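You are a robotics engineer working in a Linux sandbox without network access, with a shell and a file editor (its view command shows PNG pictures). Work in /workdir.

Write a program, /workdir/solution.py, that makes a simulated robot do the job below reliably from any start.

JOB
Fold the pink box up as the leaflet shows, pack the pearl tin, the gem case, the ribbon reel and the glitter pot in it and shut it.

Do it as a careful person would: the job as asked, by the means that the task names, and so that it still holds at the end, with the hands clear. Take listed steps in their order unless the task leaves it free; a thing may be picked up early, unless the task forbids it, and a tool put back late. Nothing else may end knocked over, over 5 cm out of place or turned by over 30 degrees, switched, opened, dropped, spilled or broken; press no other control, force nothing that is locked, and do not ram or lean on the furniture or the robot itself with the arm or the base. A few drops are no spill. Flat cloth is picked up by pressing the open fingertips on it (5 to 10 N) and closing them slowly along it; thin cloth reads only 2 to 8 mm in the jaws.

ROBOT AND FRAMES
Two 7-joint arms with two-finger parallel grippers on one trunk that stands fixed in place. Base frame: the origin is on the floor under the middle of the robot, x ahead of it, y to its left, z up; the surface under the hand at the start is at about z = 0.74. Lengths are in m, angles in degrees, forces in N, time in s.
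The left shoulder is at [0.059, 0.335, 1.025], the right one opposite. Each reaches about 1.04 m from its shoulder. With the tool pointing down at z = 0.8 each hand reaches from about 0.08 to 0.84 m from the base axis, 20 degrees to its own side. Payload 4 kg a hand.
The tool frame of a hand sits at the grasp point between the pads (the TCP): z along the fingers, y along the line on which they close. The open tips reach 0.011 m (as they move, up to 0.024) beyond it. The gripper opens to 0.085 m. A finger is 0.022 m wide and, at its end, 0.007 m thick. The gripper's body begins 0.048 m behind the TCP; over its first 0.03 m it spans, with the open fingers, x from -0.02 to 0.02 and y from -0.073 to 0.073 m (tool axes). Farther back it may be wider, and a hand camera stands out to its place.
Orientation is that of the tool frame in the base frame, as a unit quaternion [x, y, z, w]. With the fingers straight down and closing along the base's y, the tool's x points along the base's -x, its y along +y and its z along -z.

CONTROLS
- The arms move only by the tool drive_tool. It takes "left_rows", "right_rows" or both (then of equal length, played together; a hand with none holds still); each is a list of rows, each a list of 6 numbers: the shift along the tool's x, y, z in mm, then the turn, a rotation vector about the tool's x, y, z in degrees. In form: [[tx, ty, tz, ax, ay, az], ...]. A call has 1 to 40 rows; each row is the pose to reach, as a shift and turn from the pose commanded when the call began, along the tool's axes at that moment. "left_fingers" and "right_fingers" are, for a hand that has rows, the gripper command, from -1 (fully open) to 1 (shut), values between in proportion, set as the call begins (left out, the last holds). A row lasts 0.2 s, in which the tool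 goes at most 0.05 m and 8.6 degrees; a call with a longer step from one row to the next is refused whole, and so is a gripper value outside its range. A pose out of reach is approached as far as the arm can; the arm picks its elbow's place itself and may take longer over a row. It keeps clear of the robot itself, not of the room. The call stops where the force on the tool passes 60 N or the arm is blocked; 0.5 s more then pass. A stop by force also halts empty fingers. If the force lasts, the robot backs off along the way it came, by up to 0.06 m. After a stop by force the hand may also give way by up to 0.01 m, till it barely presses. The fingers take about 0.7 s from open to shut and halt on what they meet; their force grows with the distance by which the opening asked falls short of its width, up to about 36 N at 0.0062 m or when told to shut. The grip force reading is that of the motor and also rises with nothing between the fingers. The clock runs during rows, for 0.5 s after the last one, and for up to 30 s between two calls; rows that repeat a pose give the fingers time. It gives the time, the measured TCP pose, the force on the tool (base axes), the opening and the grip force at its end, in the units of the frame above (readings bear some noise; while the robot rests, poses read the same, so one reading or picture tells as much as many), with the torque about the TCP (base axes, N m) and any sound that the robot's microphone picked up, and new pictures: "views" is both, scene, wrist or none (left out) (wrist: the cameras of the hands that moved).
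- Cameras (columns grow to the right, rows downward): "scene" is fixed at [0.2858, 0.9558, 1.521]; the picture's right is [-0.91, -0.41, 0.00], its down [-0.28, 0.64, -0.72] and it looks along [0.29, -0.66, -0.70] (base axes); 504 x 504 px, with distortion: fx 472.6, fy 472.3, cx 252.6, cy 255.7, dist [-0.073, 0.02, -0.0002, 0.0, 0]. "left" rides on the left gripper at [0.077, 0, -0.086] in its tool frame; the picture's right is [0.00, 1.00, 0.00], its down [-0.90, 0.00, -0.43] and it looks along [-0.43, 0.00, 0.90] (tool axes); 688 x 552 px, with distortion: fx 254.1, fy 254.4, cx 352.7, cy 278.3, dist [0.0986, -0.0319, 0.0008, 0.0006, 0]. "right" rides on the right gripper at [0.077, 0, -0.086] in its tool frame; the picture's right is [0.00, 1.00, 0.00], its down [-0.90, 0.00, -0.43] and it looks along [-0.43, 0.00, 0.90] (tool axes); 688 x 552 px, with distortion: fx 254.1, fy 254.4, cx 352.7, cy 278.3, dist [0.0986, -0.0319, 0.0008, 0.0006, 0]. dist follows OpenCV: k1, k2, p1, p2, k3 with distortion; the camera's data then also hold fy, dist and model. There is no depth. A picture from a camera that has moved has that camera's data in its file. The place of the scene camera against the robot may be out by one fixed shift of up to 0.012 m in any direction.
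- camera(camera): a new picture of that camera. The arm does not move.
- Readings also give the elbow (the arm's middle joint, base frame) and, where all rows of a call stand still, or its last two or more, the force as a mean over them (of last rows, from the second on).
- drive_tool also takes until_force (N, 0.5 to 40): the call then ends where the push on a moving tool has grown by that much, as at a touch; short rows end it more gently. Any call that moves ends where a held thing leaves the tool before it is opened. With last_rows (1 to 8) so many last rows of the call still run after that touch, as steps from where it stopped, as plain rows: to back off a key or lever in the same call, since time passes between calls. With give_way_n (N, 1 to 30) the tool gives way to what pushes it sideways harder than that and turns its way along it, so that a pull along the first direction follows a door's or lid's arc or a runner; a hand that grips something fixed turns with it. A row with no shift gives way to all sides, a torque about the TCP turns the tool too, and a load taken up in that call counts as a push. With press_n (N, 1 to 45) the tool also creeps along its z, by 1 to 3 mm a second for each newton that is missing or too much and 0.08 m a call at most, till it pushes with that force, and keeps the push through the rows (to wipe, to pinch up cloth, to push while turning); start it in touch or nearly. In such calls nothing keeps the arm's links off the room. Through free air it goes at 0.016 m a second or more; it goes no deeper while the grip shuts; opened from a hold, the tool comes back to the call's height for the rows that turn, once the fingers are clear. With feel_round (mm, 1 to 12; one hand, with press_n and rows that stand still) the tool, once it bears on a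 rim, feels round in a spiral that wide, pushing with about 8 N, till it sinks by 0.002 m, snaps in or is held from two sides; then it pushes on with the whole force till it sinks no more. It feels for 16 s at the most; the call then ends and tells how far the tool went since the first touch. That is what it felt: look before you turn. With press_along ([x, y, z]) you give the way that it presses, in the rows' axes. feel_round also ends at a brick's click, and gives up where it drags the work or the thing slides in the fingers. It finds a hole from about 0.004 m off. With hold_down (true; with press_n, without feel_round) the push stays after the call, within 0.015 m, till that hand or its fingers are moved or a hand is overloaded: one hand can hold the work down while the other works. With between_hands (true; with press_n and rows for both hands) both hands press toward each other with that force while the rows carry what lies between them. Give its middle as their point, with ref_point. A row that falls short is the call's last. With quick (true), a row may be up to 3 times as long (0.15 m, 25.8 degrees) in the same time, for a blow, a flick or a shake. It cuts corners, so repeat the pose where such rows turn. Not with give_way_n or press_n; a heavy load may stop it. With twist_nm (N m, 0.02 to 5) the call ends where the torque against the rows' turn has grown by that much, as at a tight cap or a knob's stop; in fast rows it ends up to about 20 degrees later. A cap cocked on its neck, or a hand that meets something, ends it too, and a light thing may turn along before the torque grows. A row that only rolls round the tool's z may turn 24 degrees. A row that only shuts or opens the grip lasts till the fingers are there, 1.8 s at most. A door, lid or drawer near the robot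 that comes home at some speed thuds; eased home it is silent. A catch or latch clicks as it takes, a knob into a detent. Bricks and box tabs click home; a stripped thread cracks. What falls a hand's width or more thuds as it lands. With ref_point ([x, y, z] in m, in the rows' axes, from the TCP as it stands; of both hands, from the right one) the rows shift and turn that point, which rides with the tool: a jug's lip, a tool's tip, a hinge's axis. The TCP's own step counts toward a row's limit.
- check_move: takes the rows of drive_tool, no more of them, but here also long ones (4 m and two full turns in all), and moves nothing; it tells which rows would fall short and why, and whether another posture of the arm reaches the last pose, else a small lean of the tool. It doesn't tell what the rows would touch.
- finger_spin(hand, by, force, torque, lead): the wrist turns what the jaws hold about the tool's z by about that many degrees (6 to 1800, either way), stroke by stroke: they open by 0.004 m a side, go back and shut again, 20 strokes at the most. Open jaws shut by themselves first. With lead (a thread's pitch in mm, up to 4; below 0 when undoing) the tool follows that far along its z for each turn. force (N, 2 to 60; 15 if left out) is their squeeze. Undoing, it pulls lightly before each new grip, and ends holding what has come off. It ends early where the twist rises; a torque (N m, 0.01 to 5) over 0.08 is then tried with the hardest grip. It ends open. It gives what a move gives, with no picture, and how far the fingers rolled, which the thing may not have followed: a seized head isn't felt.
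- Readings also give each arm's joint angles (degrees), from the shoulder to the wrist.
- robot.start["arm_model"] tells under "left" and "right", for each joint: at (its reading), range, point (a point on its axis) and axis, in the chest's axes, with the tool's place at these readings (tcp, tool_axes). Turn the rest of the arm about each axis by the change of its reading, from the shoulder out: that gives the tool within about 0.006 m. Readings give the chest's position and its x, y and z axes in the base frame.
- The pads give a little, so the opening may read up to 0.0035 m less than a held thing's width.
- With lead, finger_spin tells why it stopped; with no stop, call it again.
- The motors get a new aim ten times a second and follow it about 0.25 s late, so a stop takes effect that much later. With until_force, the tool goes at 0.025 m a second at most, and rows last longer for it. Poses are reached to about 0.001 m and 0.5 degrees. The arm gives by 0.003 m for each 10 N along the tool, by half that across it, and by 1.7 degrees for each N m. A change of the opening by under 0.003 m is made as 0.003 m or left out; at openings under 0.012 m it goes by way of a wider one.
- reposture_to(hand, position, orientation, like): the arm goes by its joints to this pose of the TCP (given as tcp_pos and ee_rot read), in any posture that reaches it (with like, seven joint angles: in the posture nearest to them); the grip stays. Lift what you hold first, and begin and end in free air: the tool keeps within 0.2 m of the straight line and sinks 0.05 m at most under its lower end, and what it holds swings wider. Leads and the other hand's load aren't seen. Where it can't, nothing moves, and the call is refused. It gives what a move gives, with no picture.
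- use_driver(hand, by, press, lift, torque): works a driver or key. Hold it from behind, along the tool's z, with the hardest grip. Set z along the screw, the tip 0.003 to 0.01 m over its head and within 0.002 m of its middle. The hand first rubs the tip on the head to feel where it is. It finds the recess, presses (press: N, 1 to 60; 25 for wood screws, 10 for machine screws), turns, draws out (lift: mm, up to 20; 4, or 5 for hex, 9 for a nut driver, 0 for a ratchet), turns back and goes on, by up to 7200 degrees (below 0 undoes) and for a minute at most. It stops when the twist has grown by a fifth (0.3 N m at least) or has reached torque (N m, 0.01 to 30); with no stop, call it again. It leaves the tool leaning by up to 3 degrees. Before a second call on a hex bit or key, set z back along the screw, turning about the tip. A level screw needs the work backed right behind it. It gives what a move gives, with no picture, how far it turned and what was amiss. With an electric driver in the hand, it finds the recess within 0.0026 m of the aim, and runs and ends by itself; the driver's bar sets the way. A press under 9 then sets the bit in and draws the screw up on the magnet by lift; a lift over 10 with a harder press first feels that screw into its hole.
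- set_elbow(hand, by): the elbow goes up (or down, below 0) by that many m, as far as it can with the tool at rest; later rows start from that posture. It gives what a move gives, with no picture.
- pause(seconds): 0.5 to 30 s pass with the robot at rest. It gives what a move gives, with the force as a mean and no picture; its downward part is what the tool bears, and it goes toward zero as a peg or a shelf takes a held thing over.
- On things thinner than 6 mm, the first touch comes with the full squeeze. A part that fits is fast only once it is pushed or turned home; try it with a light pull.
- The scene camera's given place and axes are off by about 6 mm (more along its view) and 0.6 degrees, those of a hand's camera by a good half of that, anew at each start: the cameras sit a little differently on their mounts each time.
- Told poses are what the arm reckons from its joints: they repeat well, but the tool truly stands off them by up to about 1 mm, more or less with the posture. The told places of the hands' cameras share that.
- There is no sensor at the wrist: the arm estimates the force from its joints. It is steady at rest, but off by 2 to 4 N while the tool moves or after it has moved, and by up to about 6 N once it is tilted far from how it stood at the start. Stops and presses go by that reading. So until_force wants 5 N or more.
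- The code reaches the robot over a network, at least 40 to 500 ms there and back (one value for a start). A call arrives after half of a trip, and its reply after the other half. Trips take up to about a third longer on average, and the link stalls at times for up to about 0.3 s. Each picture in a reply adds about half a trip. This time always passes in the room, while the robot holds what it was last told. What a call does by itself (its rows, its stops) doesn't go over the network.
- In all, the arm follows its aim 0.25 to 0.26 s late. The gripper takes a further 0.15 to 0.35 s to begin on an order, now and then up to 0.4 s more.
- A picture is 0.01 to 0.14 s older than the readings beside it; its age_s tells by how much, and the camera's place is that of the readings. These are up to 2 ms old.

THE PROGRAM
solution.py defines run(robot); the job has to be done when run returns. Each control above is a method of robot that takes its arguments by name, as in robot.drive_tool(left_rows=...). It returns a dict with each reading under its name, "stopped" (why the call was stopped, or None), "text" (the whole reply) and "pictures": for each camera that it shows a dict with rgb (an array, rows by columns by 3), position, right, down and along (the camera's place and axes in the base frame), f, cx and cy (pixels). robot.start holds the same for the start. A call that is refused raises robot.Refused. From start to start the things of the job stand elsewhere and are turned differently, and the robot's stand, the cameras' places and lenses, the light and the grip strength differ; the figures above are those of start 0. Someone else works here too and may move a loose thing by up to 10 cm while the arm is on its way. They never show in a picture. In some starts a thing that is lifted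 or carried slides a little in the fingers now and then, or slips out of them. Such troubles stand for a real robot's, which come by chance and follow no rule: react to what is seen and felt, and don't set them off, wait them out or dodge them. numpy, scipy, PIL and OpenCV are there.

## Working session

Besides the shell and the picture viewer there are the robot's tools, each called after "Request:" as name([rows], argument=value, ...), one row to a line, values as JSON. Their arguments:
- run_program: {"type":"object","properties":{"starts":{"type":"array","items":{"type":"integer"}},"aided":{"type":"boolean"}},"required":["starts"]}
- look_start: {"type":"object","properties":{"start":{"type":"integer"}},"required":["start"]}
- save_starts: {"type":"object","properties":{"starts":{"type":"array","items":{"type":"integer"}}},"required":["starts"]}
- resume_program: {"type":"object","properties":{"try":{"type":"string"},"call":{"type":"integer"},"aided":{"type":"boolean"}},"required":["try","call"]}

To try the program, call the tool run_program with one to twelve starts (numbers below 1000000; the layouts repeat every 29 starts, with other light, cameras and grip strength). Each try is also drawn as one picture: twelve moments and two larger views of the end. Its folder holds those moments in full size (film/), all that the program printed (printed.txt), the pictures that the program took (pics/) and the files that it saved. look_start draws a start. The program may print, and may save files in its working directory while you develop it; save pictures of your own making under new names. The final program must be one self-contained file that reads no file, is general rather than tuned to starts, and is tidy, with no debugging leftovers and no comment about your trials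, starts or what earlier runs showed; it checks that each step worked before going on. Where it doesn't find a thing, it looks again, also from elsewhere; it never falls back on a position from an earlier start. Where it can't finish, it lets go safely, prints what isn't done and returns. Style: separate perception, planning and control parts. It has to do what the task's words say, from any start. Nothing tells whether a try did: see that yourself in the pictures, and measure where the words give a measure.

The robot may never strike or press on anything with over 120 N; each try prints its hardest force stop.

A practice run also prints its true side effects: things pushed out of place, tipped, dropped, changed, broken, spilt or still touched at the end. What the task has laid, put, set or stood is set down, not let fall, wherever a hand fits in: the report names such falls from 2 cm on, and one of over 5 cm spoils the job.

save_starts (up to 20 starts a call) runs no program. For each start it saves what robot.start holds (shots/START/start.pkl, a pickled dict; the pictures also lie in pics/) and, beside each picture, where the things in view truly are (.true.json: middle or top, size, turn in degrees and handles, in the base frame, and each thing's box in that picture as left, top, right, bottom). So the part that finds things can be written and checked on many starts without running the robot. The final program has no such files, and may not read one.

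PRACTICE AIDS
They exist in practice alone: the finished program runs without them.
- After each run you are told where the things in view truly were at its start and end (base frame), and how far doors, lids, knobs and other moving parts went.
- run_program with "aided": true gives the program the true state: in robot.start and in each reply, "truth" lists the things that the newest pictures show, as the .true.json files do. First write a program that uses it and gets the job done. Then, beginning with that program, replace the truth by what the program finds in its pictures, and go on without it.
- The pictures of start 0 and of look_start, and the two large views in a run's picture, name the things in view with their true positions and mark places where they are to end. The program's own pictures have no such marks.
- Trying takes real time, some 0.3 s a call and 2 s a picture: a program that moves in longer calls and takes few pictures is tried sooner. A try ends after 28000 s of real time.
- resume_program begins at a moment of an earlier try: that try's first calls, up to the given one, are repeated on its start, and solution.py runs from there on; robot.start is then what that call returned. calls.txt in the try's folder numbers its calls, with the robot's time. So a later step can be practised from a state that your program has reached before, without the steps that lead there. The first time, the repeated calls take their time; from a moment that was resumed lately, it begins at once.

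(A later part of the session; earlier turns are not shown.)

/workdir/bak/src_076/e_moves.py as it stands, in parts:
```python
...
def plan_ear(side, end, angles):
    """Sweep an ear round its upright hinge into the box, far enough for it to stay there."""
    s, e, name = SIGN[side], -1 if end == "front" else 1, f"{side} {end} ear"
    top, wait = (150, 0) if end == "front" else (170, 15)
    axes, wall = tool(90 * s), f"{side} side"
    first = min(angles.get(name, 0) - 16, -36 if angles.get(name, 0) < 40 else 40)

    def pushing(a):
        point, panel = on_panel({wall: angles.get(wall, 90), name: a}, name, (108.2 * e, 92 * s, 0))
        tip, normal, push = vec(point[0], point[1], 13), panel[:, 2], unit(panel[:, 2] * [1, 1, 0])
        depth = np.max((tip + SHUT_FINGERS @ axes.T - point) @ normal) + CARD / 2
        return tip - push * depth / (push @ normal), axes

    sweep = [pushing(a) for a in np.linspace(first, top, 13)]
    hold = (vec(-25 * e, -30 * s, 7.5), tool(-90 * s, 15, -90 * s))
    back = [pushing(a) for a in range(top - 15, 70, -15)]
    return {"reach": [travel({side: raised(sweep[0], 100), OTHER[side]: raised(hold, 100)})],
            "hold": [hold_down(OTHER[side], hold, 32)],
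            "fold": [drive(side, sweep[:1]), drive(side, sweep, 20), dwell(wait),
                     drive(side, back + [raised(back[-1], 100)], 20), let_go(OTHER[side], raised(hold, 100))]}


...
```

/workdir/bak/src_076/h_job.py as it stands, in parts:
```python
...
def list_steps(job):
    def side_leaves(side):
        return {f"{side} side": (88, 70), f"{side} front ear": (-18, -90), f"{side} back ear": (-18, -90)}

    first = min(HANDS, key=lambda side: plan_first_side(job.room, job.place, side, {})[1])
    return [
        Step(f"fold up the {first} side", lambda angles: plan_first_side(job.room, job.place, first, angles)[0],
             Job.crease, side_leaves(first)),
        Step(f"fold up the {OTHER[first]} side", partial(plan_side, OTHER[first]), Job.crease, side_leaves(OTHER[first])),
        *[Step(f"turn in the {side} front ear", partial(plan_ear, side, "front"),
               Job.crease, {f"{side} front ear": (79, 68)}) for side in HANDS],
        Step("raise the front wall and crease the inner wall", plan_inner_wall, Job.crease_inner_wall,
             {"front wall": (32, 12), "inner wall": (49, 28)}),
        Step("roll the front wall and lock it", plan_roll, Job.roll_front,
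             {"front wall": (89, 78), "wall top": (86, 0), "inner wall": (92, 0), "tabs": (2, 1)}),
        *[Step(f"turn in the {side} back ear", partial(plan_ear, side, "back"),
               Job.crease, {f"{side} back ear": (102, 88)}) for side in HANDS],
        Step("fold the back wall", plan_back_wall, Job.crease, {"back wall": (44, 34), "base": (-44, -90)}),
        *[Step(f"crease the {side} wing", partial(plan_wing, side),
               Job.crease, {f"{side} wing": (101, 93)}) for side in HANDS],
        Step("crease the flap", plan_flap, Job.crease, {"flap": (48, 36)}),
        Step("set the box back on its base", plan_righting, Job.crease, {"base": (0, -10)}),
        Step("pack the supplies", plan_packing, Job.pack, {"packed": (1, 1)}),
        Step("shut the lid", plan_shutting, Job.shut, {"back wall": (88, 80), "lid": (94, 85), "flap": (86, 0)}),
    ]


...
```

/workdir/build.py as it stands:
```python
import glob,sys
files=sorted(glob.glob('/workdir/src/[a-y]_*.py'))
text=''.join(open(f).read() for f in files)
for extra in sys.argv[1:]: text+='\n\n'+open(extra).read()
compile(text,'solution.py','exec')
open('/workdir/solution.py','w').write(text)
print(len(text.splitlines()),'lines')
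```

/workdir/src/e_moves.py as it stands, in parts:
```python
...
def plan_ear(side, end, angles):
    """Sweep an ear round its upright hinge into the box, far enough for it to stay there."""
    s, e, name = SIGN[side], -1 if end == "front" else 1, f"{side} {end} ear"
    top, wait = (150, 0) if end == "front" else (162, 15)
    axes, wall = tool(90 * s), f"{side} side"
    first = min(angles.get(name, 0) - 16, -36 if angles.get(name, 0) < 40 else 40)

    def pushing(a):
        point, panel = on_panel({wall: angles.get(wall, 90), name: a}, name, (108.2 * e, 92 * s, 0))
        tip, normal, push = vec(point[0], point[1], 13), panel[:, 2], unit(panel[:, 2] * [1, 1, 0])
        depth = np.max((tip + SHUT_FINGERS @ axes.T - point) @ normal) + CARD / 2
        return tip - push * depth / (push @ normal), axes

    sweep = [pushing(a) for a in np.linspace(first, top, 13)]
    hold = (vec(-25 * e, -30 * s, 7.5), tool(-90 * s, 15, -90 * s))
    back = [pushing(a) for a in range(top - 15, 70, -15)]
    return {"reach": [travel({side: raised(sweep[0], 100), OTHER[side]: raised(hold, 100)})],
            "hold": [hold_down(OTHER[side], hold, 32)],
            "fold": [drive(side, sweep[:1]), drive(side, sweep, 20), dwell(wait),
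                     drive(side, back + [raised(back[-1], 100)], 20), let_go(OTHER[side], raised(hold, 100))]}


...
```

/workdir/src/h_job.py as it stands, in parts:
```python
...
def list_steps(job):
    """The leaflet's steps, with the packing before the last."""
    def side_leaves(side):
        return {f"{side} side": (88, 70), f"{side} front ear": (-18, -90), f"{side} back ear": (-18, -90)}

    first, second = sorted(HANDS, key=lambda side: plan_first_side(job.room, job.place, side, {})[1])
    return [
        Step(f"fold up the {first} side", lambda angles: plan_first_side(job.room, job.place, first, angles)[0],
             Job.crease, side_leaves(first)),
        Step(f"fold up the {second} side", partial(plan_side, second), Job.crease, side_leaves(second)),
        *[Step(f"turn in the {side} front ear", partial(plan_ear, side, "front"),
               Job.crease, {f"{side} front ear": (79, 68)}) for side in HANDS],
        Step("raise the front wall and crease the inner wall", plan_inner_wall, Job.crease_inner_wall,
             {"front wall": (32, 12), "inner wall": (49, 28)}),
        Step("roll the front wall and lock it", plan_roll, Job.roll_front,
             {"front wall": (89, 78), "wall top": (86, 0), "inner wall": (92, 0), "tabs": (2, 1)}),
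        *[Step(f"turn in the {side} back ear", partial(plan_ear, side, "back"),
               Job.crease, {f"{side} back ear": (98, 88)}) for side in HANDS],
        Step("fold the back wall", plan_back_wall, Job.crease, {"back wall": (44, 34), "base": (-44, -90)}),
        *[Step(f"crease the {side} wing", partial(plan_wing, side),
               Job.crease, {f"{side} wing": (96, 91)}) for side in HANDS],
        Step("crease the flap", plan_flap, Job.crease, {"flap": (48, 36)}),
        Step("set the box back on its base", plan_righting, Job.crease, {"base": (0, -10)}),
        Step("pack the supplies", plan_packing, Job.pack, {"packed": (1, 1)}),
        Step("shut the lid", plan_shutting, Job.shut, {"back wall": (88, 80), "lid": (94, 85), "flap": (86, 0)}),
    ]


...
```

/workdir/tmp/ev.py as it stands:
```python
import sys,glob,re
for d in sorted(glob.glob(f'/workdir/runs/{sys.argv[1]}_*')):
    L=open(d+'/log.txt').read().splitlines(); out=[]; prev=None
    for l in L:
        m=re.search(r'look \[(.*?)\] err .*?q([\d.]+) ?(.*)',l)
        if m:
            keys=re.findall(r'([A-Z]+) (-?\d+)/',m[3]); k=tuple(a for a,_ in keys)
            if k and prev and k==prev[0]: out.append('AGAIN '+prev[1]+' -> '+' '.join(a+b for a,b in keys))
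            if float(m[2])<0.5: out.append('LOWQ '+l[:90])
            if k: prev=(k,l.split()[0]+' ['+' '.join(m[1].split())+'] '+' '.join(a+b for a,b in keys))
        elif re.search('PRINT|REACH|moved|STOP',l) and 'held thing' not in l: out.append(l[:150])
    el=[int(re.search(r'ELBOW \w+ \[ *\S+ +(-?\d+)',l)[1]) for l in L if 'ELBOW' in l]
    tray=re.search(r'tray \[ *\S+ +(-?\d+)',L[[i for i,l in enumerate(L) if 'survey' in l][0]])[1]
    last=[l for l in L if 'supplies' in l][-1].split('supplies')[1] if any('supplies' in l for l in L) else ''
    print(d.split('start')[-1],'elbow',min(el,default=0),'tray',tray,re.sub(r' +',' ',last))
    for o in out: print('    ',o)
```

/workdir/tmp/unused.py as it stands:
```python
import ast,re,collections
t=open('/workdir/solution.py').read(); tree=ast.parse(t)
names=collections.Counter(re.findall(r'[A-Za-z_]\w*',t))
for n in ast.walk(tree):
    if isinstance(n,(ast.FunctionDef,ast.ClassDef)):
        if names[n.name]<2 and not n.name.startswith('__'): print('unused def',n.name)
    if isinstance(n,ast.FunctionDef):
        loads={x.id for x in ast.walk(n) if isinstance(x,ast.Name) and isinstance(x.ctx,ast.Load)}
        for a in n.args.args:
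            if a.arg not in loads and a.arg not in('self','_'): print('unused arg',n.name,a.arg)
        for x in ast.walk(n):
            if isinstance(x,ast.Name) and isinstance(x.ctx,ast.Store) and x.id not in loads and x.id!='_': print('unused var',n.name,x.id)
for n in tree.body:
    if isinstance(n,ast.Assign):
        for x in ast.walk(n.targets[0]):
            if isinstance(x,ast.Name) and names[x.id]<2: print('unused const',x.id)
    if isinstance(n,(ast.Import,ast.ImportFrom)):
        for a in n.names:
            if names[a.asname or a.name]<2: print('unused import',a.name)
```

Request:
run_program(starts=[205,210,217,224], aided=true)

```text
start 205: the program ran to its end; ended at 856 s after 428 calls; force stops 0; side effects: none; picture: runs/086_start205/film.png
truly, at the start (base frame, m): pink box middle [0.565, 0.209, 0.742], turned -128.0 degrees; pearl tin middle [0.546, -0.024, 0.754], turned -68.0 degrees; pink box inside top [0.566, 0.208, 0.743], turned -128.0 degrees; gem case middle [0.578, -0.102, 0.754], turned -68.0 degrees; ribbon reel middle [0.468, -0.056, 0.754], turned -68.0 degrees; glitter pot middle [0.5, -0.134, 0.754], turned -68.0 degrees; pink box front wall middle [0.49, 0.268, 0.742], turned to -0.0 degrees (shut 90.0, open 0.0); pink box wall top middle [0.469, 0.285, 0.741], turned to 0.0 degrees (shut 90.0, open 0.0); pink box right front ear middle [0.42, 0.183, 0.742], turned to -0.0 degrees (shut 90.0, open 0.0); pink box right side middle [0.496, 0.122, 0.742], turned to -0.0 degrees (shut 90.0, open 0.0); pink box inner wall middle [0.447, 0.302, 0.741], turned to 0.0 degrees (shut 90.0, open 0.0); pink box left front ear middle [0.557, 0.356, 0.742], turned to -0.0 degrees (shut 90.0, open 0.0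); pink box back wall middle [0.64, 0.149, 0.742], turned to 0.0 degrees (shut 90.0, open 0.0); pink box left side middle [0.634, 0.295, 0.742], turned to -0.0 degrees (shut 90.0, open 0.0); pink box right back ear middle [0.571, 0.063, 0.741], turned to 0.0 degrees (shut 90.0, open 0.0); pink box left back ear middle [0.708, 0.236, 0.741], turned to 0.0 degrees (shut 90.0, open 0.0)
truly, at the end (base frame, m): pink box right lid wing middle [0.416, 0.1, 0.77], turned to 95.0 degrees (shut 90.0, open 0.0); pink box left lid wing middle [0.414, 0.26, 0.77], turned to 98.4 degrees (shut 90.0, open 0.0); pink box right side middle [0.411, 0.093, 0.766], turned to 89.7 degrees (shut 90.0, open 0.0); pink box left side middle [0.41, 0.267, 0.766], turned to 89.4 degrees (shut 90.0, open 0.0); pink box lid middle [0.418, 0.18, 0.788], turned to 93.8 degrees (shut 90.0, open 0.0); pink box back wall middle [0.483, 0.181, 0.766], turned to 87.5 degrees (shut 90.0, open 0.0); pink box wall top middle [0.342, 0.179, 0.79], turned to 87.8 degrees (shut 90.0, open 0.0); pink box inner wall middle [0.346, 0.179, 0.766], turned to 91.5 degrees (shut 90.0, open 0.0); pink box front wall middle [0.339, 0.179, 0.766], turned to 89.4 degrees (shut 90.0, open 0.0); supplies tray middle [0.523, -0.079, 0.745], turned -68.0 degrees
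truly, parts that move: pink box front wall turns from 90 (shut) to 0 (open) degrees: -0 at the start, -0 to 90.7 on the way, 89.4 at the end; pink box wall top turns from 90 (shut) to 0 (open) degrees: 0 at the start, -0.1 to 90.9 on the way, 87.8 at the end; pink box right front ear turns from 90 (shut) to 0 (open) degrees: -0 at the start, -27.9 to 148.7 on the way, 89.6 at the end; pink box right side turns from 90 (shut) to 0 (open) degrees: -0 at the start, -0 to 146.4 on the way, 89.7 at the end; pink box inner wall turns from 90 (shut) to 0 (open) degrees: 0 at the start, -0.1 to 137.8 on the way, 91.5 at the end; pink box left front ear turns from 90 (shut) to 0 (open) degrees: -0 at the start, -23.1 to 146.7 on the way, 89.6 at the end; pink box back wall turns from 90 (shut) to 0 (open) degrees: 0 at the start, -0.7 to 91.3 on the way, 87.5 at the end; pink box left side turns from 90 (shut) to 0 (open) degrees: -0 at the start, -0 to 144.4 on the way, 89.4 at the end

start 210: the program ran to its end; ended at 889 s after 433 calls; force stops 0; side effects: none; picture: runs/086_start210/film.png
truly, at the start (base frame, m): pink box middle [0.381, 0.155, 0.741], turned -78.0 degrees; pearl tin middle [0.496, -0.22, 0.754], turned 160.0 degrees; pink box inside top [0.383, 0.156, 0.743], turned -78.0 degrees; gem case middle [0.417, -0.191, 0.754], turned 160.0 degrees; ribbon reel middle [0.525, -0.141, 0.754], turned 160.0 degrees; glitter pot middle [0.446, -0.112, 0.754], turned 160.0 degrees; pink box back wall middle [0.475, 0.176, 0.741], turned to -0.0 degrees (shut 90.0, open 0.0); pink box lid middle [0.563, 0.196, 0.741], turned to 0.0 degrees (shut 90.0, open 0.0); pink box right lid wing middle [0.588, 0.098, 0.741], turned to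 0.0 degrees (shut 90.0, open 0.0); pink box right back ear middle [0.498, 0.068, 0.741], turned to 0.0 degrees (shut 90.0, open 0.0); pink box left lid wing middle [0.545, 0.294, 0.741], turned to 0.0 degrees (shut 90.0, open 0.0); pink box left back ear middle [0.45, 0.284, 0.741], turned to 0.0 degrees (shut 90.0, open 0.0); pink box lid flap middle [0.647, 0.214, 0.741], turned to 0.0 degrees (shut 90.0, open 0.0); pink box right side middle [0.405, 0.047, 0.741], turned to 0.0 degrees (shut 90.0, open 0.0); pink box left side middle [0.357, 0.264, 0.741], turned to 0.0 degrees (shut 90.0, open 0.0); supplies tray middle [0.471, -0.166, 0.745], turned 160.0 degrees
truly, at the end (base frame, m): pink box right lid wing middle [0.406, -0.026, 0.77], turned to 96.4 degrees (shut 90.0, open 0.0); pink box left lid wing middle [0.385, 0.132, 0.77], turned to 96.9 degrees (shut 90.0, open 0.0); pink box right side middle [0.402, -0.033, 0.766], turned to 90.0 degrees (shut 90.0, open 0.0); pink box left side middle [0.379, 0.138, 0.766], turned to 89.4 degrees (shut 90.0, open 0.0); pink box lid middle [0.398, 0.053, 0.788], turned to 93.6 degrees (shut 90.0, open 0.0); pink box back wall middle [0.463, 0.062, 0.766], turned to 87.5 degrees (shut 90.0, open 0.0); pink box wall top middle [0.323, 0.043, 0.79], turned to 85.4 degrees (shut 90.0, open 0.0); pink box lid flap middle [0.331, 0.044, 0.767], turned to 85.7 degrees (shut 90.0, open 0.0); supplies tray middle [0.471, -0.166, 0.745], turned 160.0 degrees; pink box inner wall middle [0.326, 0.044, 0.766], turned to 94.0 degrees (shut 90.0, open 0.0); pink box front wall middle [0.319, 0.043, 0.766], turned to 89.4 degrees (shut 90.0, open 0.0)
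truly, parts that move: pink box back wall turns from 90 (shut) to 0 (open) degrees: -0 at the start, -0.5 to 91.3 on the way, 87.5 at the end; pink box lid turns from 90 (shut) to 0 (open) degrees: 0 at the start, -0.4 to 93.6 on the way, 93.6 at the end; pink box right lid wing turns from 90 (shut) to 0 (open) degrees: 0 at the start, 0 to 166.4 on the way, 96.4 at the end; pink box right back ear turns from 90 (shut) to 0 (open) degrees: 0 at the start, -27.9 to 163.9 on the way, 89.4 at the end; pink box left lid wing turns from 90 (shut) to 0 (open) degrees: 0 at the start, 0 to 166.6 on the way, 96.9 at the end; pink box left back ear turns from 90 (shut) to 0 (open) degrees: 0 at the start, -40.1 to 161.2 on the way, 89.4 at the end; pink box lid flap turns from 90 (shut) to 0 (open) degrees: 0 at the start, 0 to 98.4 on the way, 85.7 at the end; pink box right side turns from 90 (shut) to 0 (open) degrees: 0 at the start, 0 to 146.5 on the way, 90 at the end

start 217: the program ran to its end; ended at 910 s after 443 calls; force stops 0; side effects: none; picture: runs/086_start217/film.png
truly, at the start (base frame, m): pink box middle [0.478, 0.159, 0.741], turned -92.0 degrees; pearl tin middle [0.501, -0.055, 0.754], turned -104.0 degrees; pink box inside top [0.479, 0.159, 0.743], turned -92.0 degrees; gem case middle [0.481, -0.137, 0.754], turned -104.0 degrees; ribbon reel middle [0.42, -0.034, 0.754], turned -104.0 degrees; glitter pot middle [0.399, -0.116, 0.754], turned -104.0 degrees; pink box left side middle [0.481, 0.27, 0.741], turned to 0.0 degrees (shut 90.0, open 0.0); pink box left back ear middle [0.576, 0.267, 0.741], turned to 0.0 degrees (shut 90.0, open 0.0); pink box back wall middle [0.573, 0.157, 0.741], turned to -0.0 degrees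 (shut 90.0, open 0.0); pink box front wall middle [0.382, 0.162, 0.741], turned to -0.0 degrees (shut 90.0, open 0.0); pink box left front ear middle [0.383, 0.273, 0.741], turned to -0.0 degrees (shut 90.0, open 0.0); pink box wall top middle [0.354, 0.163, 0.741], turned to -0.0 degrees (shut 90.0, open 0.0); pink box right side middle [0.474, 0.049, 0.741], turned to 0.0 degrees (shut 90.0, open 0.0); pink box left lid wing middle [0.67, 0.254, 0.741], turned to 0.0 degrees (shut 90.0, open 0.0); pink box lid middle [0.664, 0.154, 0.741], turned to 0.0 degrees (shut 90.0, open 0.0); pink box inner wall middle [0.327, 0.164, 0.741], turned to 0.0 degrees (shut 90.0, open 0.0)
truly, at the end (base frame, m): pink box right lid wing middle [0.416, 0.095, 0.77], turned to 96.3 degrees (shut 90.0, open 0.0); pink box left lid wing middle [0.426, 0.255, 0.77], turned to 97.1 degrees (shut 90.0, open 0.0); pink box right side middle [0.411, 0.089, 0.766], turned to 89.4 degrees (shut 90.0, open 0.0); pink box left side middle [0.422, 0.262, 0.766], turned to 89.4 degrees (shut 90.0, open 0.0); pink box lid middle [0.424, 0.175, 0.788], turned to 93.5 degrees (shut 90.0, open 0.0); pink box back wall middle [0.489, 0.171, 0.766], turned to 87.5 degrees (shut 90.0, open 0.0); pink box wall top middle [0.348, 0.179, 0.79], turned to 81.5 degrees (shut 90.0, open 0.0); pink box lid flap middle [0.357, 0.179, 0.768], turned to 86.2 degrees (shut 90.0, open 0.0); pink box inner wall middle [0.352, 0.179, 0.767], turned to 97.6 degrees (shut 90.0, open 0.0); pink box front wall middle [0.345, 0.18, 0.766], turned to 89.5 degrees (shut 90.0, open 0.0); supplies tray middle [0.45, -0.086, 0.745], turned -104.0 degrees
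truly, parts that move: pink box left side turns from 90 (shut) to 0 (open) degrees: 0 at the start, 0 to 146.6 on the way, 89.4 at the end; pink box left back ear turns from 90 (shut) to 0 (open) degrees: 0 at the start, -27.9 to 161.7 on the way, 89.6 at the end; pink box back wall turns from 90 (shut) to 0 (open) degrees: -0 at the start, -0.8 to 91.3 on the way, 87.5 at the end; pink box front wall turns from 90 (shut) to 0 (open) degrees: -0 at the start, -0 to 90.7 on the way, 89.5 at the end; pink box left front ear turns from 90 (shut) to 0 (open) degrees: -0 at the start, -27.9 to 146.4 on the way, 89.6 at the end; pink box wall top turns from 90 (shut) to 0 (open) degrees: -0 at the start, -0.4 to 82.4 on the way, 81.5 at the end; pink box right side turns from 90 (shut) to 0 (open) degrees: 0 at the start, 0 to 146.7 on the way, 89.4 at the end; pink box left lid wing turns from 90 (shut) to 0 (open) degrees: 0 at the start, 0 to 166.5 on the way, 97.1 at the end
gem case: the right fingers stand at 0 mm and do not hold what they should

start 224: the program ran to its end; ended at 1006 s after 444 calls; force stops 0; side effects: none; picture: runs/086_start224/film.png
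truly, at the start (base frame, m): pink box middle [0.442, 0.052, 0.742], turned 28.0 degrees; pearl tin middle [0.42, -0.189, 0.754], turned -120.0 degrees; pink box inside top [0.441, 0.054, 0.743], turned 28.0 degrees; gem case middle [0.378, -0.262, 0.754], turned -120.0 degrees; ribbon reel middle [0.347, -0.147, 0.754], turned -120.0 degrees; glitter pot middle [0.305, -0.22, 0.754], turned -120.0 degrees; pink box back wall middle [0.397, 0.137, 0.742], turned to 0.0 degrees (shut 90.0, open 0.0); pink box right side middle [0.54, 0.103, 0.742], turned to -0.0 degrees (shut 90.0, open 0.0); pink box right back ear middle [0.496, 0.188, 0.741], turned to 0.0 degrees (shut 90.0, open 0.0); pink box front wall middle [0.486, -0.033, 0.742], turned to -0.0 degrees (shut 90.0, open 0.0); pink box left side middle [0.344, 0.001, 0.742], turned to -0.0 degrees (shut 90.0, open 0.0); pink box left back ear middle [0.3, 0.085, 0.741], turned to 0.0 degrees (shut 90.0, open 0.0); pink box right front ear middle [0.585, 0.017, 0.742], turned to -0.0 degrees (shut 90.0, open 0.0); pink box wall top middle [0.499, -0.057, 0.741], turned to 0.0 degrees (shut 90.0, open 0.0); pink box lid middle [0.356, 0.217, 0.742], turned to -0.0 degrees (shut 90.0, open 0.0); pink box right lid wing middle [0.443, 0.266, 0.742], turned to 0.0 degrees (shut 90.0, open 0.0)
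truly, at the end (base frame, m): pink box right lid wing middle [0.42, 0.006, 0.769], turned to 98.3 degrees (shut 90.0, open 0.0); pink box left lid wing middle [0.408, 0.166, 0.769], turned to 95.8 degrees (shut 90.0, open 0.0); pink box right side middle [0.416, -0.001, 0.766], turned to 89.8 degrees (shut 90.0, open 0.0); pink box left side middle [0.403, 0.172, 0.766], turned to 89.6 degrees (shut 90.0, open 0.0); pink box lid middle [0.417, 0.086, 0.787], turned to 94.6 degrees (shut 90.0, open 0.0); pink box back wall middle [0.482, 0.091, 0.766], turned to 87.5 degrees (shut 90.0, open 0.0); pink box wall top middle [0.341, 0.08, 0.79], turned to 81.8 degrees (shut 90.0, open 0.0); pink box inner wall middle [0.345, 0.08, 0.767], turned to 97.3 degrees (shut 90.0, open 0.0); pink box front wall middle [0.338, 0.08, 0.766], turned to 89.5 degrees (shut 90.0, open 0.0); supplies tray middle [0.362, -0.205, 0.745], turned -120.0 degrees; box leaflet middle [0.766, 0.383, 0.873], turned -72.0 degrees
truly, parts that move: pink box back wall turns from 90 (shut) to 0 (open) degrees: 0 at the start, -0.7 to 91.1 on the way, 87.5 at the end; pink box right side turns from 90 (shut) to 0 (open) degrees: -0 at the start, -0 to 147.2 on the way, 89.8 at the end; pink box right back ear turns from 90 (shut) to 0 (open) degrees: 0 at the start, -30.2 to 163.2 on the way, 89.4 at the end; pink box front wall turns from 90 (shut) to 0 (open) degrees: -0 at the start, -0.1 to 90.7 on the way, 89.5 at the end; pink box left side turns from 90 (shut) to 0 (open) degrees: -0 at the start, -0 to 146.6 on the way, 89.6 at the end; pink box left back ear turns from 90 (shut) to 0 (open) degrees: 0 at the start, -27.9 to 162.3 on the way, 89.6 at the end; pink box right front ear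 turns from 90 (shut) to 0 (open) degrees: -0 at the start, -30.2 to 150.1 on the way, 89.6 at the end; pink box wall top turns from 90 (shut) to 0 (open) degrees: 0 at the start, 0 to 84.2 on the way, 81.8 at the end
```

```bash
cd /workdir; python3 tmp/ev.py 086; grep -h "BE \| LW \| RW \|LID" runs/086_*/log.txt | grep -v "LS \|RS " | sed 's/.*q0/q0/' | paste - - - - - 
```

```text
205 elbow 0 tray -78  pea[31 32]e0 gem[ 28 -37]e1 rib[-26 33]e0 gli[-28 -37]e1
     496s 23 glance moved False [21.  -0.6  0.2]
     514s 25 glance moved False [19.3 -0.6 -0.1]
     550s 27 glance moved False [19.8 -1.   0.4]
     590s 29 glance moved False [19.  -1.3  0.3]
     630s 31 glance moved False [19.9 -1.2  0.3]
210 elbow -549 tray -164  pea[29 30]e2 gem[ 27 -37]e1 rib[-29 29]e2 gli[-29 -37]e2
     514s 23 glance moved False [21.4  1.4 -0.3]
     534s 25 glance moved False [19.   2.4  0.1]
     571s 27 glance moved False [19.7  2.6  0.1]
     613s 29 glance moved False [20.3  2.5  0.1]
     655s 31 glance moved False [19.9  2.   0.2]
217 elbow 0 tray -85  pea[29 32]e1 gem[ 26 -37]e1 rib[-30 33]e1 gli[-28 -37]e1
     509s 23 glance moved False [19.9  0.   0.2]
     529s 25 glance moved False [17.7 -2.6  0.3]
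     567s 27 glance moved False [17.7 -2.5  0.2]
     610s 29 glance moved False [17.9 -2.   0.1]
     652s 31 glance moved False [17.3 -1.6  0. ]
     731s PRINT gem case: the right fingers stand at 0 mm and do not hold what they should
224 elbow -514 tray -210  pea[27 32]e0 gem[ 23 -36]e3 rib[-30 31]e1 gli[-32 -37]e1
     623s 25 glance moved False [20.8  1.8 -0.4]
     664s 27 glance moved False [20.9  1.8 -0.5]
     709s 29 glance moved False [20.7  1.4 -0.3]
     754s 31 glance moved False [21.1  1.8 -0.3]
q0.70 LBE 94/95 	q0.69 RBE 100/97 	q0.71 LW 99/99 	q0.66 RW 94/96 	q0.83 BW 88/88 LID 94/94 FLAP 86/86 
q0.68 LBE 98/96 	q0.67 RBE 95/98 	q0.70 LW 97/98 	q0.64 RW 96/97 	q0.84 BW 88/88 LID 94/94 FLAP 86/86 
q0.70 LBE 98/95 	q0.67 RBE 98/96 	q0.72 LW 96/98 	q0.67 RW 97/97 	q0.82 BW 88/88 LID 94/94 FLAP 86/86 
q0.72 LBE 94/97 	q0.71 RBE 94/97 	q0.71 LW 95/96 	q0.64 RW 100/99 	q0.79 BW 88/88 LID 95/95 FLAP 86/85 
```

```bash
cd /workdir; python3 - <<'E'
def sub(f,a,b):
    p='src/'+f; t=open(p).read(); assert t.count(a)==1,(f,a,t.count(a)); open(p,'w').write(t.replace(a,b))
sub('e_moves.py','else (162, 15)','else (170, 15)')
sub('h_job.py','''{f"{side} wing": (96, 91)}''','''{f"{side} wing": (97, 91)}''')
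sub('h_job.py','''{f"{side} back ear": (98, 88)}''','''{f"{side} back ear": (102, 88)}''')
E
python3 build.py; python3 tmp/unused.py; ls runs/086_start217/film; grep -n "gem\|supplies" runs/086_start217/log.txt | cut -c1-200
```

```text
1739 lines
00_0s.png
01_35s.png
02_72s.png
03_118s.png
04_156s.png
05_222s.png
06_279s.png
07_402s.png
08_502s.png
09_691s.png
10_809s.png
11_910s.png
23:692s 34 supplies pea[ 103 -222]e1 gem[  88 -305]e1 rib[  21 -208]e1 gli[   7 -292]e2
26:717s 38 supplies pea[29 32]e1 gem[  88 -304]e2 rib[  21 -209]e2 gli[   5 -290]e2
27:726s 39 near 12 gem case [-1.   0.9]
28:731s PRINT gem case: the right fingers stand at 0 mm and do not hold what they should
29:741s 41 supplies pea[29 32]e1 gem[  83 -244]e1 rib[  20 -208]e0 gli[   5 -290]e2
30:750s 42 near 12 gem case [ 0.  -0.1]
31:755s 43 near 30 gem case [ 2.  -0.1]
32:774s 45 supplies pea[29 32]e1 gem[ 27 -37]e0 rib[  21 -208]e1 gli[   7 -292]e2
35:798s 49 supplies pea[29 31]e1 gem[ 27 -37]e0 rib[-30  32]e1 gli[   6 -289]e3
38:823s 53 supplies pea[29 32]e1 gem[ 26 -37]e1 rib[-30  33]e1 gli[-28 -37]e1
```

View /workdir/runs/086_start217/film.png

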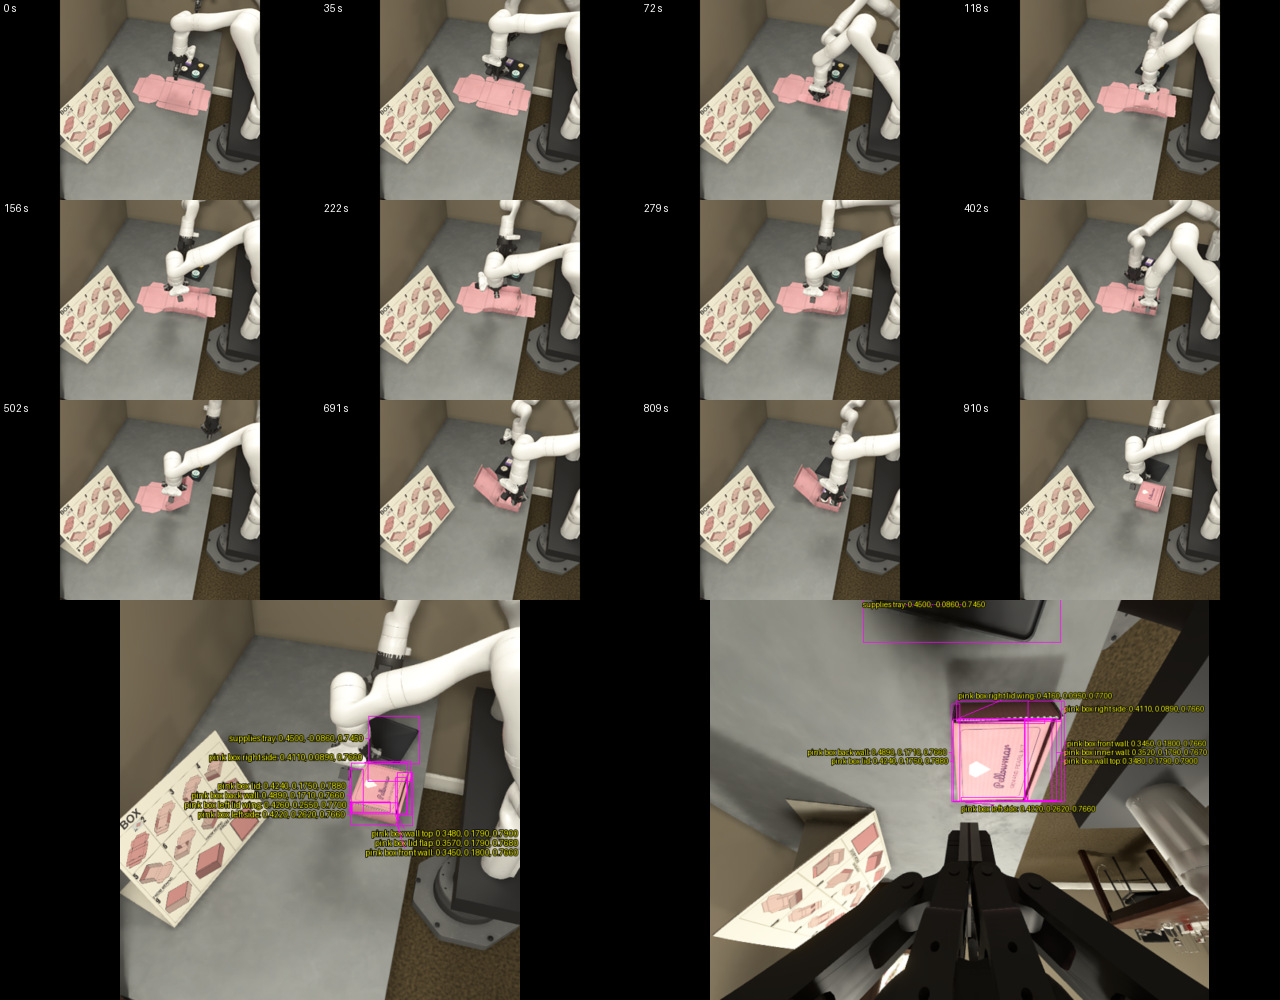

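Request:
run_program(starts=[233,235,240,241,242,247,248,250,254,256,257,258])

```text
start 233: the program ran to its end; ended at 902 s after 435 calls; force stops 0; side effects: none; picture: runs/087_start233/film.png
truly, at the start (base frame, m): pink box middle [0.53, 0.141, 0.741], turned -12.0 degrees; pearl tin middle [0.534, -0.214, 0.754], turned 71.0 degrees; pink box inside top [0.53, 0.142, 0.743], turned -12.0 degrees; gem case middle [0.561, -0.134, 0.754], turned 71.0 degrees; ribbon reel middle [0.613, -0.241, 0.754], turned 71.0 degrees; glitter pot middle [0.64, -0.162, 0.754], turned 71.0 degrees; supplies tray middle [0.587, -0.188, 0.745], turned 71.0 degrees; pink box left front ear middle [0.401, 0.069, 0.741], turned to -0.0 degrees (shut 90.0, open 0.0); pink box left side middle [0.422, 0.164, 0.741], turned to 0.0 degrees (shut 90.0, open 0.0); pink box front wall middle [0.509, 0.047, 0.741], turned to -0.0 degrees (shut 90.0, open 0.0); pink box wall top middle [0.503, 0.02, 0.741], turned to -0.0 degrees (shut 90.0, open 0.0); pink box inner wall middle [0.498, -0.006, 0.741], turned to 0.0 degrees (shut 90.0, open 0.0); pink box left back ear middle [0.442, 0.257, 0.741], turned to 0.0 degrees (shut 90.0, open 0.0); pink box back wall middle [0.55, 0.234, 0.741], turned to -0.0 degrees (shut 90.0, open 0.0); pink box right front ear middle [0.617, 0.022, 0.741], turned to -0.0 degrees (shut 90.0, open 0.0); pink box right side middle [0.638, 0.117, 0.741], turned to 0.0 degrees (shut 90.0, open 0.0)
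truly, at the end (base frame, m): pink box right lid wing middle [0.432, 0.082, 0.77], turned to 98.2 degrees (shut 90.0, open 0.0); pink box left lid wing middle [0.423, 0.241, 0.77], turned to 96.4 degrees (shut 90.0, open 0.0); pink box right side middle [0.428, 0.075, 0.766], turned to 89.5 degrees (shut 90.0, open 0.0); pink box left side middle [0.418, 0.248, 0.766], turned to 89.5 degrees (shut 90.0, open 0.0); pink box lid middle [0.43, 0.162, 0.788], turned to 92.9 degrees (shut 90.0, open 0.0); pink box back wall middle [0.496, 0.165, 0.766], turned to 88.2 degrees (shut 90.0, open 0.0); pink box wall top middle [0.355, 0.157, 0.79], turned to 80.9 degrees (shut 90.0, open 0.0); pink box lid flap middle [0.363, 0.158, 0.767], turned to 86.9 degrees (shut 90.0, open 0.0); pink box inner wall middle [0.359, 0.157, 0.767], turned to 98.1 degrees (shut 90.0, open 0.0); pink box front wall middle [0.352, 0.157, 0.766], turned to 89.5 degrees (shut 90.0, open 0.0); supplies tray middle [0.587, -0.188, 0.745], turned 71.0 degrees
truly, parts that move: pink box left front ear turns from 90 (shut) to 0 (open) degrees: -0 at the start, -28.2 to 147.8 on the way, 89.6 at the end; pink box left side turns from 90 (shut) to 0 (open) degrees: 0 at the start, 0 to 146.8 on the way, 89.5 at the end; pink box front wall turns from 90 (shut) to 0 (open) degrees: -0 at the start, -0.1 to 90.7 on the way, 89.5 at the end; pink box wall top turns from 90 (shut) to 0 (open) degrees: -0 at the start, -0.4 to 83 on the way, 80.9 at the end; pink box inner wall turns from 90 (shut) to 0 (open) degrees: 0 at the start, -0.2 to 137.1 on the way, 98.1 at the end; pink box left back ear turns from 90 (shut) to 0 (open) degrees: 0 at the start, -28.1 to 171.6 on the way, 95.3 at the end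; pink box back wall turns from 90 (shut) to 0 (open) degrees: -0 at the start, -0.7 to 92.2 on the way, 88.2 at the end; pink box right front ear turns from 90 (shut) to 0 (open) degrees: -0 at the start, -12.2 to 148.8 on the way, 89.6 at the end

start 235: the program ran to its end; ended at 1038 s after 426 calls; force stops 0; side effects: none; picture: runs/087_start235/film.png
truly, at the start (base frame, m): pink box middle [0.473, 0.016, 0.741], turned -86.0 degrees; pearl tin middle [0.479, -0.29, 0.754], turned 172.0 degrees; pink box inside top [0.474, 0.016, 0.743], turned -86.0 degrees; gem case middle [0.396, -0.278, 0.754], turned 172.0 degrees; ribbon reel middle [0.491, -0.207, 0.754], turned 172.0 degrees; glitter pot middle [0.408, -0.195, 0.754], turned 172.0 degrees; pink box left side middle [0.465, 0.127, 0.741], turned to 0.0 degrees (shut 90.0, open 0.0); pink box front wall middle [0.377, 0.01, 0.741], turned to -0.0 degrees (shut 90.0, open 0.0); pink box left front ear middle [0.368, 0.12, 0.741], turned to -0.0 degrees (shut 90.0, open 0.0); pink box back wall middle [0.568, 0.022, 0.741], turned to -0.0 degrees (shut 90.0, open 0.0); pink box wall top middle [0.35, 0.008, 0.741], turned to -0.0 degrees (shut 90.0, open 0.0); pink box left back ear middle [0.56, 0.133, 0.741], turned to 0.0 degrees (shut 90.0, open 0.0); pink box inner wall middle [0.323, 0.006, 0.741], turned to 0.0 degrees (shut 90.0, open 0.0); pink box right side middle [0.48, -0.094, 0.741], turned to 0.0 degrees (shut 90.0, open 0.0); pink box right front ear middle [0.383, -0.101, 0.741], turned to -0.0 degrees (shut 90.0, open 0.0); pink box right back ear middle [0.575, -0.088, 0.741], turned to 0.0 degrees (shut 90.0, open 0.0)
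truly, at the end (base frame, m): pink box right lid wing middle [0.403, 0.007, 0.77], turned to 99.2 degrees (shut 90.0, open 0.0); pink box left lid wing middle [0.388, 0.165, 0.77], turned to 97.5 degrees (shut 90.0, open 0.0); pink box right side middle [0.4, -0.001, 0.766], turned to 89.4 degrees (shut 90.0, open 0.0); pink box left side middle [0.383, 0.172, 0.766], turned to 89.4 degrees (shut 90.0, open 0.0); pink box lid middle [0.398, 0.086, 0.788], turned to 93.5 degrees (shut 90.0, open 0.0); pink box back wall middle [0.464, 0.093, 0.766], turned to 87.5 degrees (shut 90.0, open 0.0); pink box wall top middle [0.323, 0.079, 0.79], turned to 84.8 degrees (shut 90.0, open 0.0); pink box lid flap middle [0.331, 0.08, 0.767], turned to 86.1 degrees (shut 90.0, open 0.0); pink box inner wall middle [0.327, 0.079, 0.766], turned to 94.4 degrees (shut 90.0, open 0.0); pink box front wall middle [0.32, 0.078, 0.766], turned to 89.4 degrees (shut 90.0, open 0.0); supplies tray middle [0.444, -0.242, 0.745], turned 172.0 degrees; box leaflet middle [0.737, 0.466, 0.873], turned -96.0 degrees
truly, parts that move: pink box left side turns from 90 (shut) to 0 (open) degrees: 0 at the start, 0 to 148.4 on the way, 89.4 at the end; pink box front wall turns from 90 (shut) to 0 (open) degrees: -0 at the start, -0.1 to 90.7 on the way, 89.4 at the end; pink box left front ear turns from 90 (shut) to 0 (open) degrees: -0 at the start, -35.6 to 150.8 on the way, 89.6 at the end; pink box back wall turns from 90 (shut) to 0 (open) degrees: -0 at the start, -0.7 to 91.9 on the way, 87.5 at the end; pink box wall top turns from 90 (shut) to 0 (open) degrees: -0 at the start, -0 to 87 on the way, 84.8 at the end; pink box left back ear turns from 90 (shut) to 0 (open) degrees: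 0 at the start, -35.6 to 171.6 on the way, 89.6 at the end; pink box inner wall turns from 90 (shut) to 0 (open) degrees: 0 at the start, 0 to 137.4 on the way, 94.4 at the end; pink box right side turns from 90 (shut) to 0 (open) degrees: 0 at the start, 0 to 146.6 on the way, 89.4 at the end

start 240: the program ran to its end; ended at 1014 s after 454 calls; force stops 0; side effects: none; picture: runs/087_start240/film.png
truly, at the start (base frame, m): pink box middle [0.498, 0.17, 0.741], turned 35.0 degrees; pearl tin middle [0.441, -0.094, 0.754], turned 0.0 degrees; pink box inside top [0.497, 0.171, 0.743], turned 35.0 degrees; gem case middle [0.525, -0.094, 0.754], turned 0.0 degrees; ribbon reel middle [0.442, -0.178, 0.754], turned 0.0 degrees; glitter pot middle [0.526, -0.178, 0.754], turned 0.0 degrees; pink box back wall middle [0.444, 0.249, 0.741], turned to -0.0 degrees (shut 90.0, open 0.0); pink box right side middle [0.589, 0.233, 0.741], turned to -0.0 degrees (shut 90.0, open 0.0); pink box front wall middle [0.552, 0.091, 0.741], turned to -0.0 degrees (shut 90.0, open 0.0); pink box right back ear middle [0.535, 0.311, 0.741], turned to 0.0 degrees (shut 90.0, open 0.0); pink box left side middle [0.407, 0.107, 0.741], turned to 0.0 degrees (shut 90.0, open 0.0); pink box wall top middle [0.568, 0.068, 0.741], turned to -0.0 degrees (shut 90.0, open 0.0); pink box right front ear middle [0.644, 0.152, 0.741], turned to -0.0 degrees (shut 90.0, open 0.0); pink box left back ear middle [0.353, 0.185, 0.741], turned to 0.0 degrees (shut 90.0, open 0.0); pink box inner wall middle [0.583, 0.046, 0.741], turned to -0.0 degrees (shut 90.0, open 0.0); pink box lid middle [0.392, 0.323, 0.741], turned to -0.0 degrees (shut 90.0, open 0.0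)
truly, at the end (base frame, m): pink box right lid wing middle [0.414, 0.024, 0.769], turned to 98.4 degrees (shut 90.0, open 0.0); pink box left lid wing middle [0.406, 0.183, 0.769], turned to 97.6 degrees (shut 90.0, open 0.0); pink box right side middle [0.41, 0.017, 0.766], turned to 89.5 degrees (shut 90.0, open 0.0); pink box left side middle [0.401, 0.19, 0.766], turned to 89.5 degrees (shut 90.0, open 0.0); pink box lid middle [0.412, 0.104, 0.787], turned to 94.3 degrees (shut 90.0, open 0.0); pink box back wall middle [0.478, 0.107, 0.766], turned to 87.5 degrees (shut 90.0, open 0.0); pink box wall top middle [0.337, 0.1, 0.79], turned to 82.0 degrees (shut 90.0, open 0.0); pink box lid flap middle [0.345, 0.1, 0.766], turned to 85.4 degrees (shut 90.0, open 0.0); pink box inner wall middle [0.341, 0.1, 0.767], turned to 97.1 degrees (shut 90.0, open 0.0); pink box front wall middle [0.334, 0.1, 0.766], turned to 89.5 degrees (shut 90.0, open 0.0); supplies tray middle [0.484, -0.136, 0.745], turned 0.0 degrees; box leaflet middle [0.804, 0.4, 0.873], turned -76.0 degrees
truly, parts that move: pink box back wall turns from 90 (shut) to 0 (open) degrees: -0 at the start, -0.6 to 91.3 on the way, 87.5 at the end; pink box right side turns from 90 (shut) to 0 (open) degrees: -0 at the start, -0 to 147.3 on the way, 89.5 at the end; pink box front wall turns from 90 (shut) to 0 (open) degrees: -0 at the start, -0 to 90.6 on the way, 89.5 at the end; pink box right back ear turns from 90 (shut) to 0 (open) degrees: 0 at the start, -30.6 to 170.5 on the way, 89.7 at the end; pink box left side turns from 90 (shut) to 0 (open) degrees: 0 at the start, 0 to 144.7 on the way, 89.5 at the end; pink box wall top turns from 90 (shut) to 0 (open) degrees: -0 at the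 start, -0.3 to 82.8 on the way, 82 at the end; pink box right front ear turns from 90 (shut) to 0 (open) degrees: -0 at the start, -30.7 to 149.2 on the way, 89.6 at the end; pink box left back ear turns from 90 (shut) to 0 (open) degrees: 0 at the start, -24 to 170.8 on the way, 89.7 at the end

start 241: the program ran to its end; ended at 856 s after 438 calls; force stops 0; side effects: none; picture: runs/087_start241/film.png
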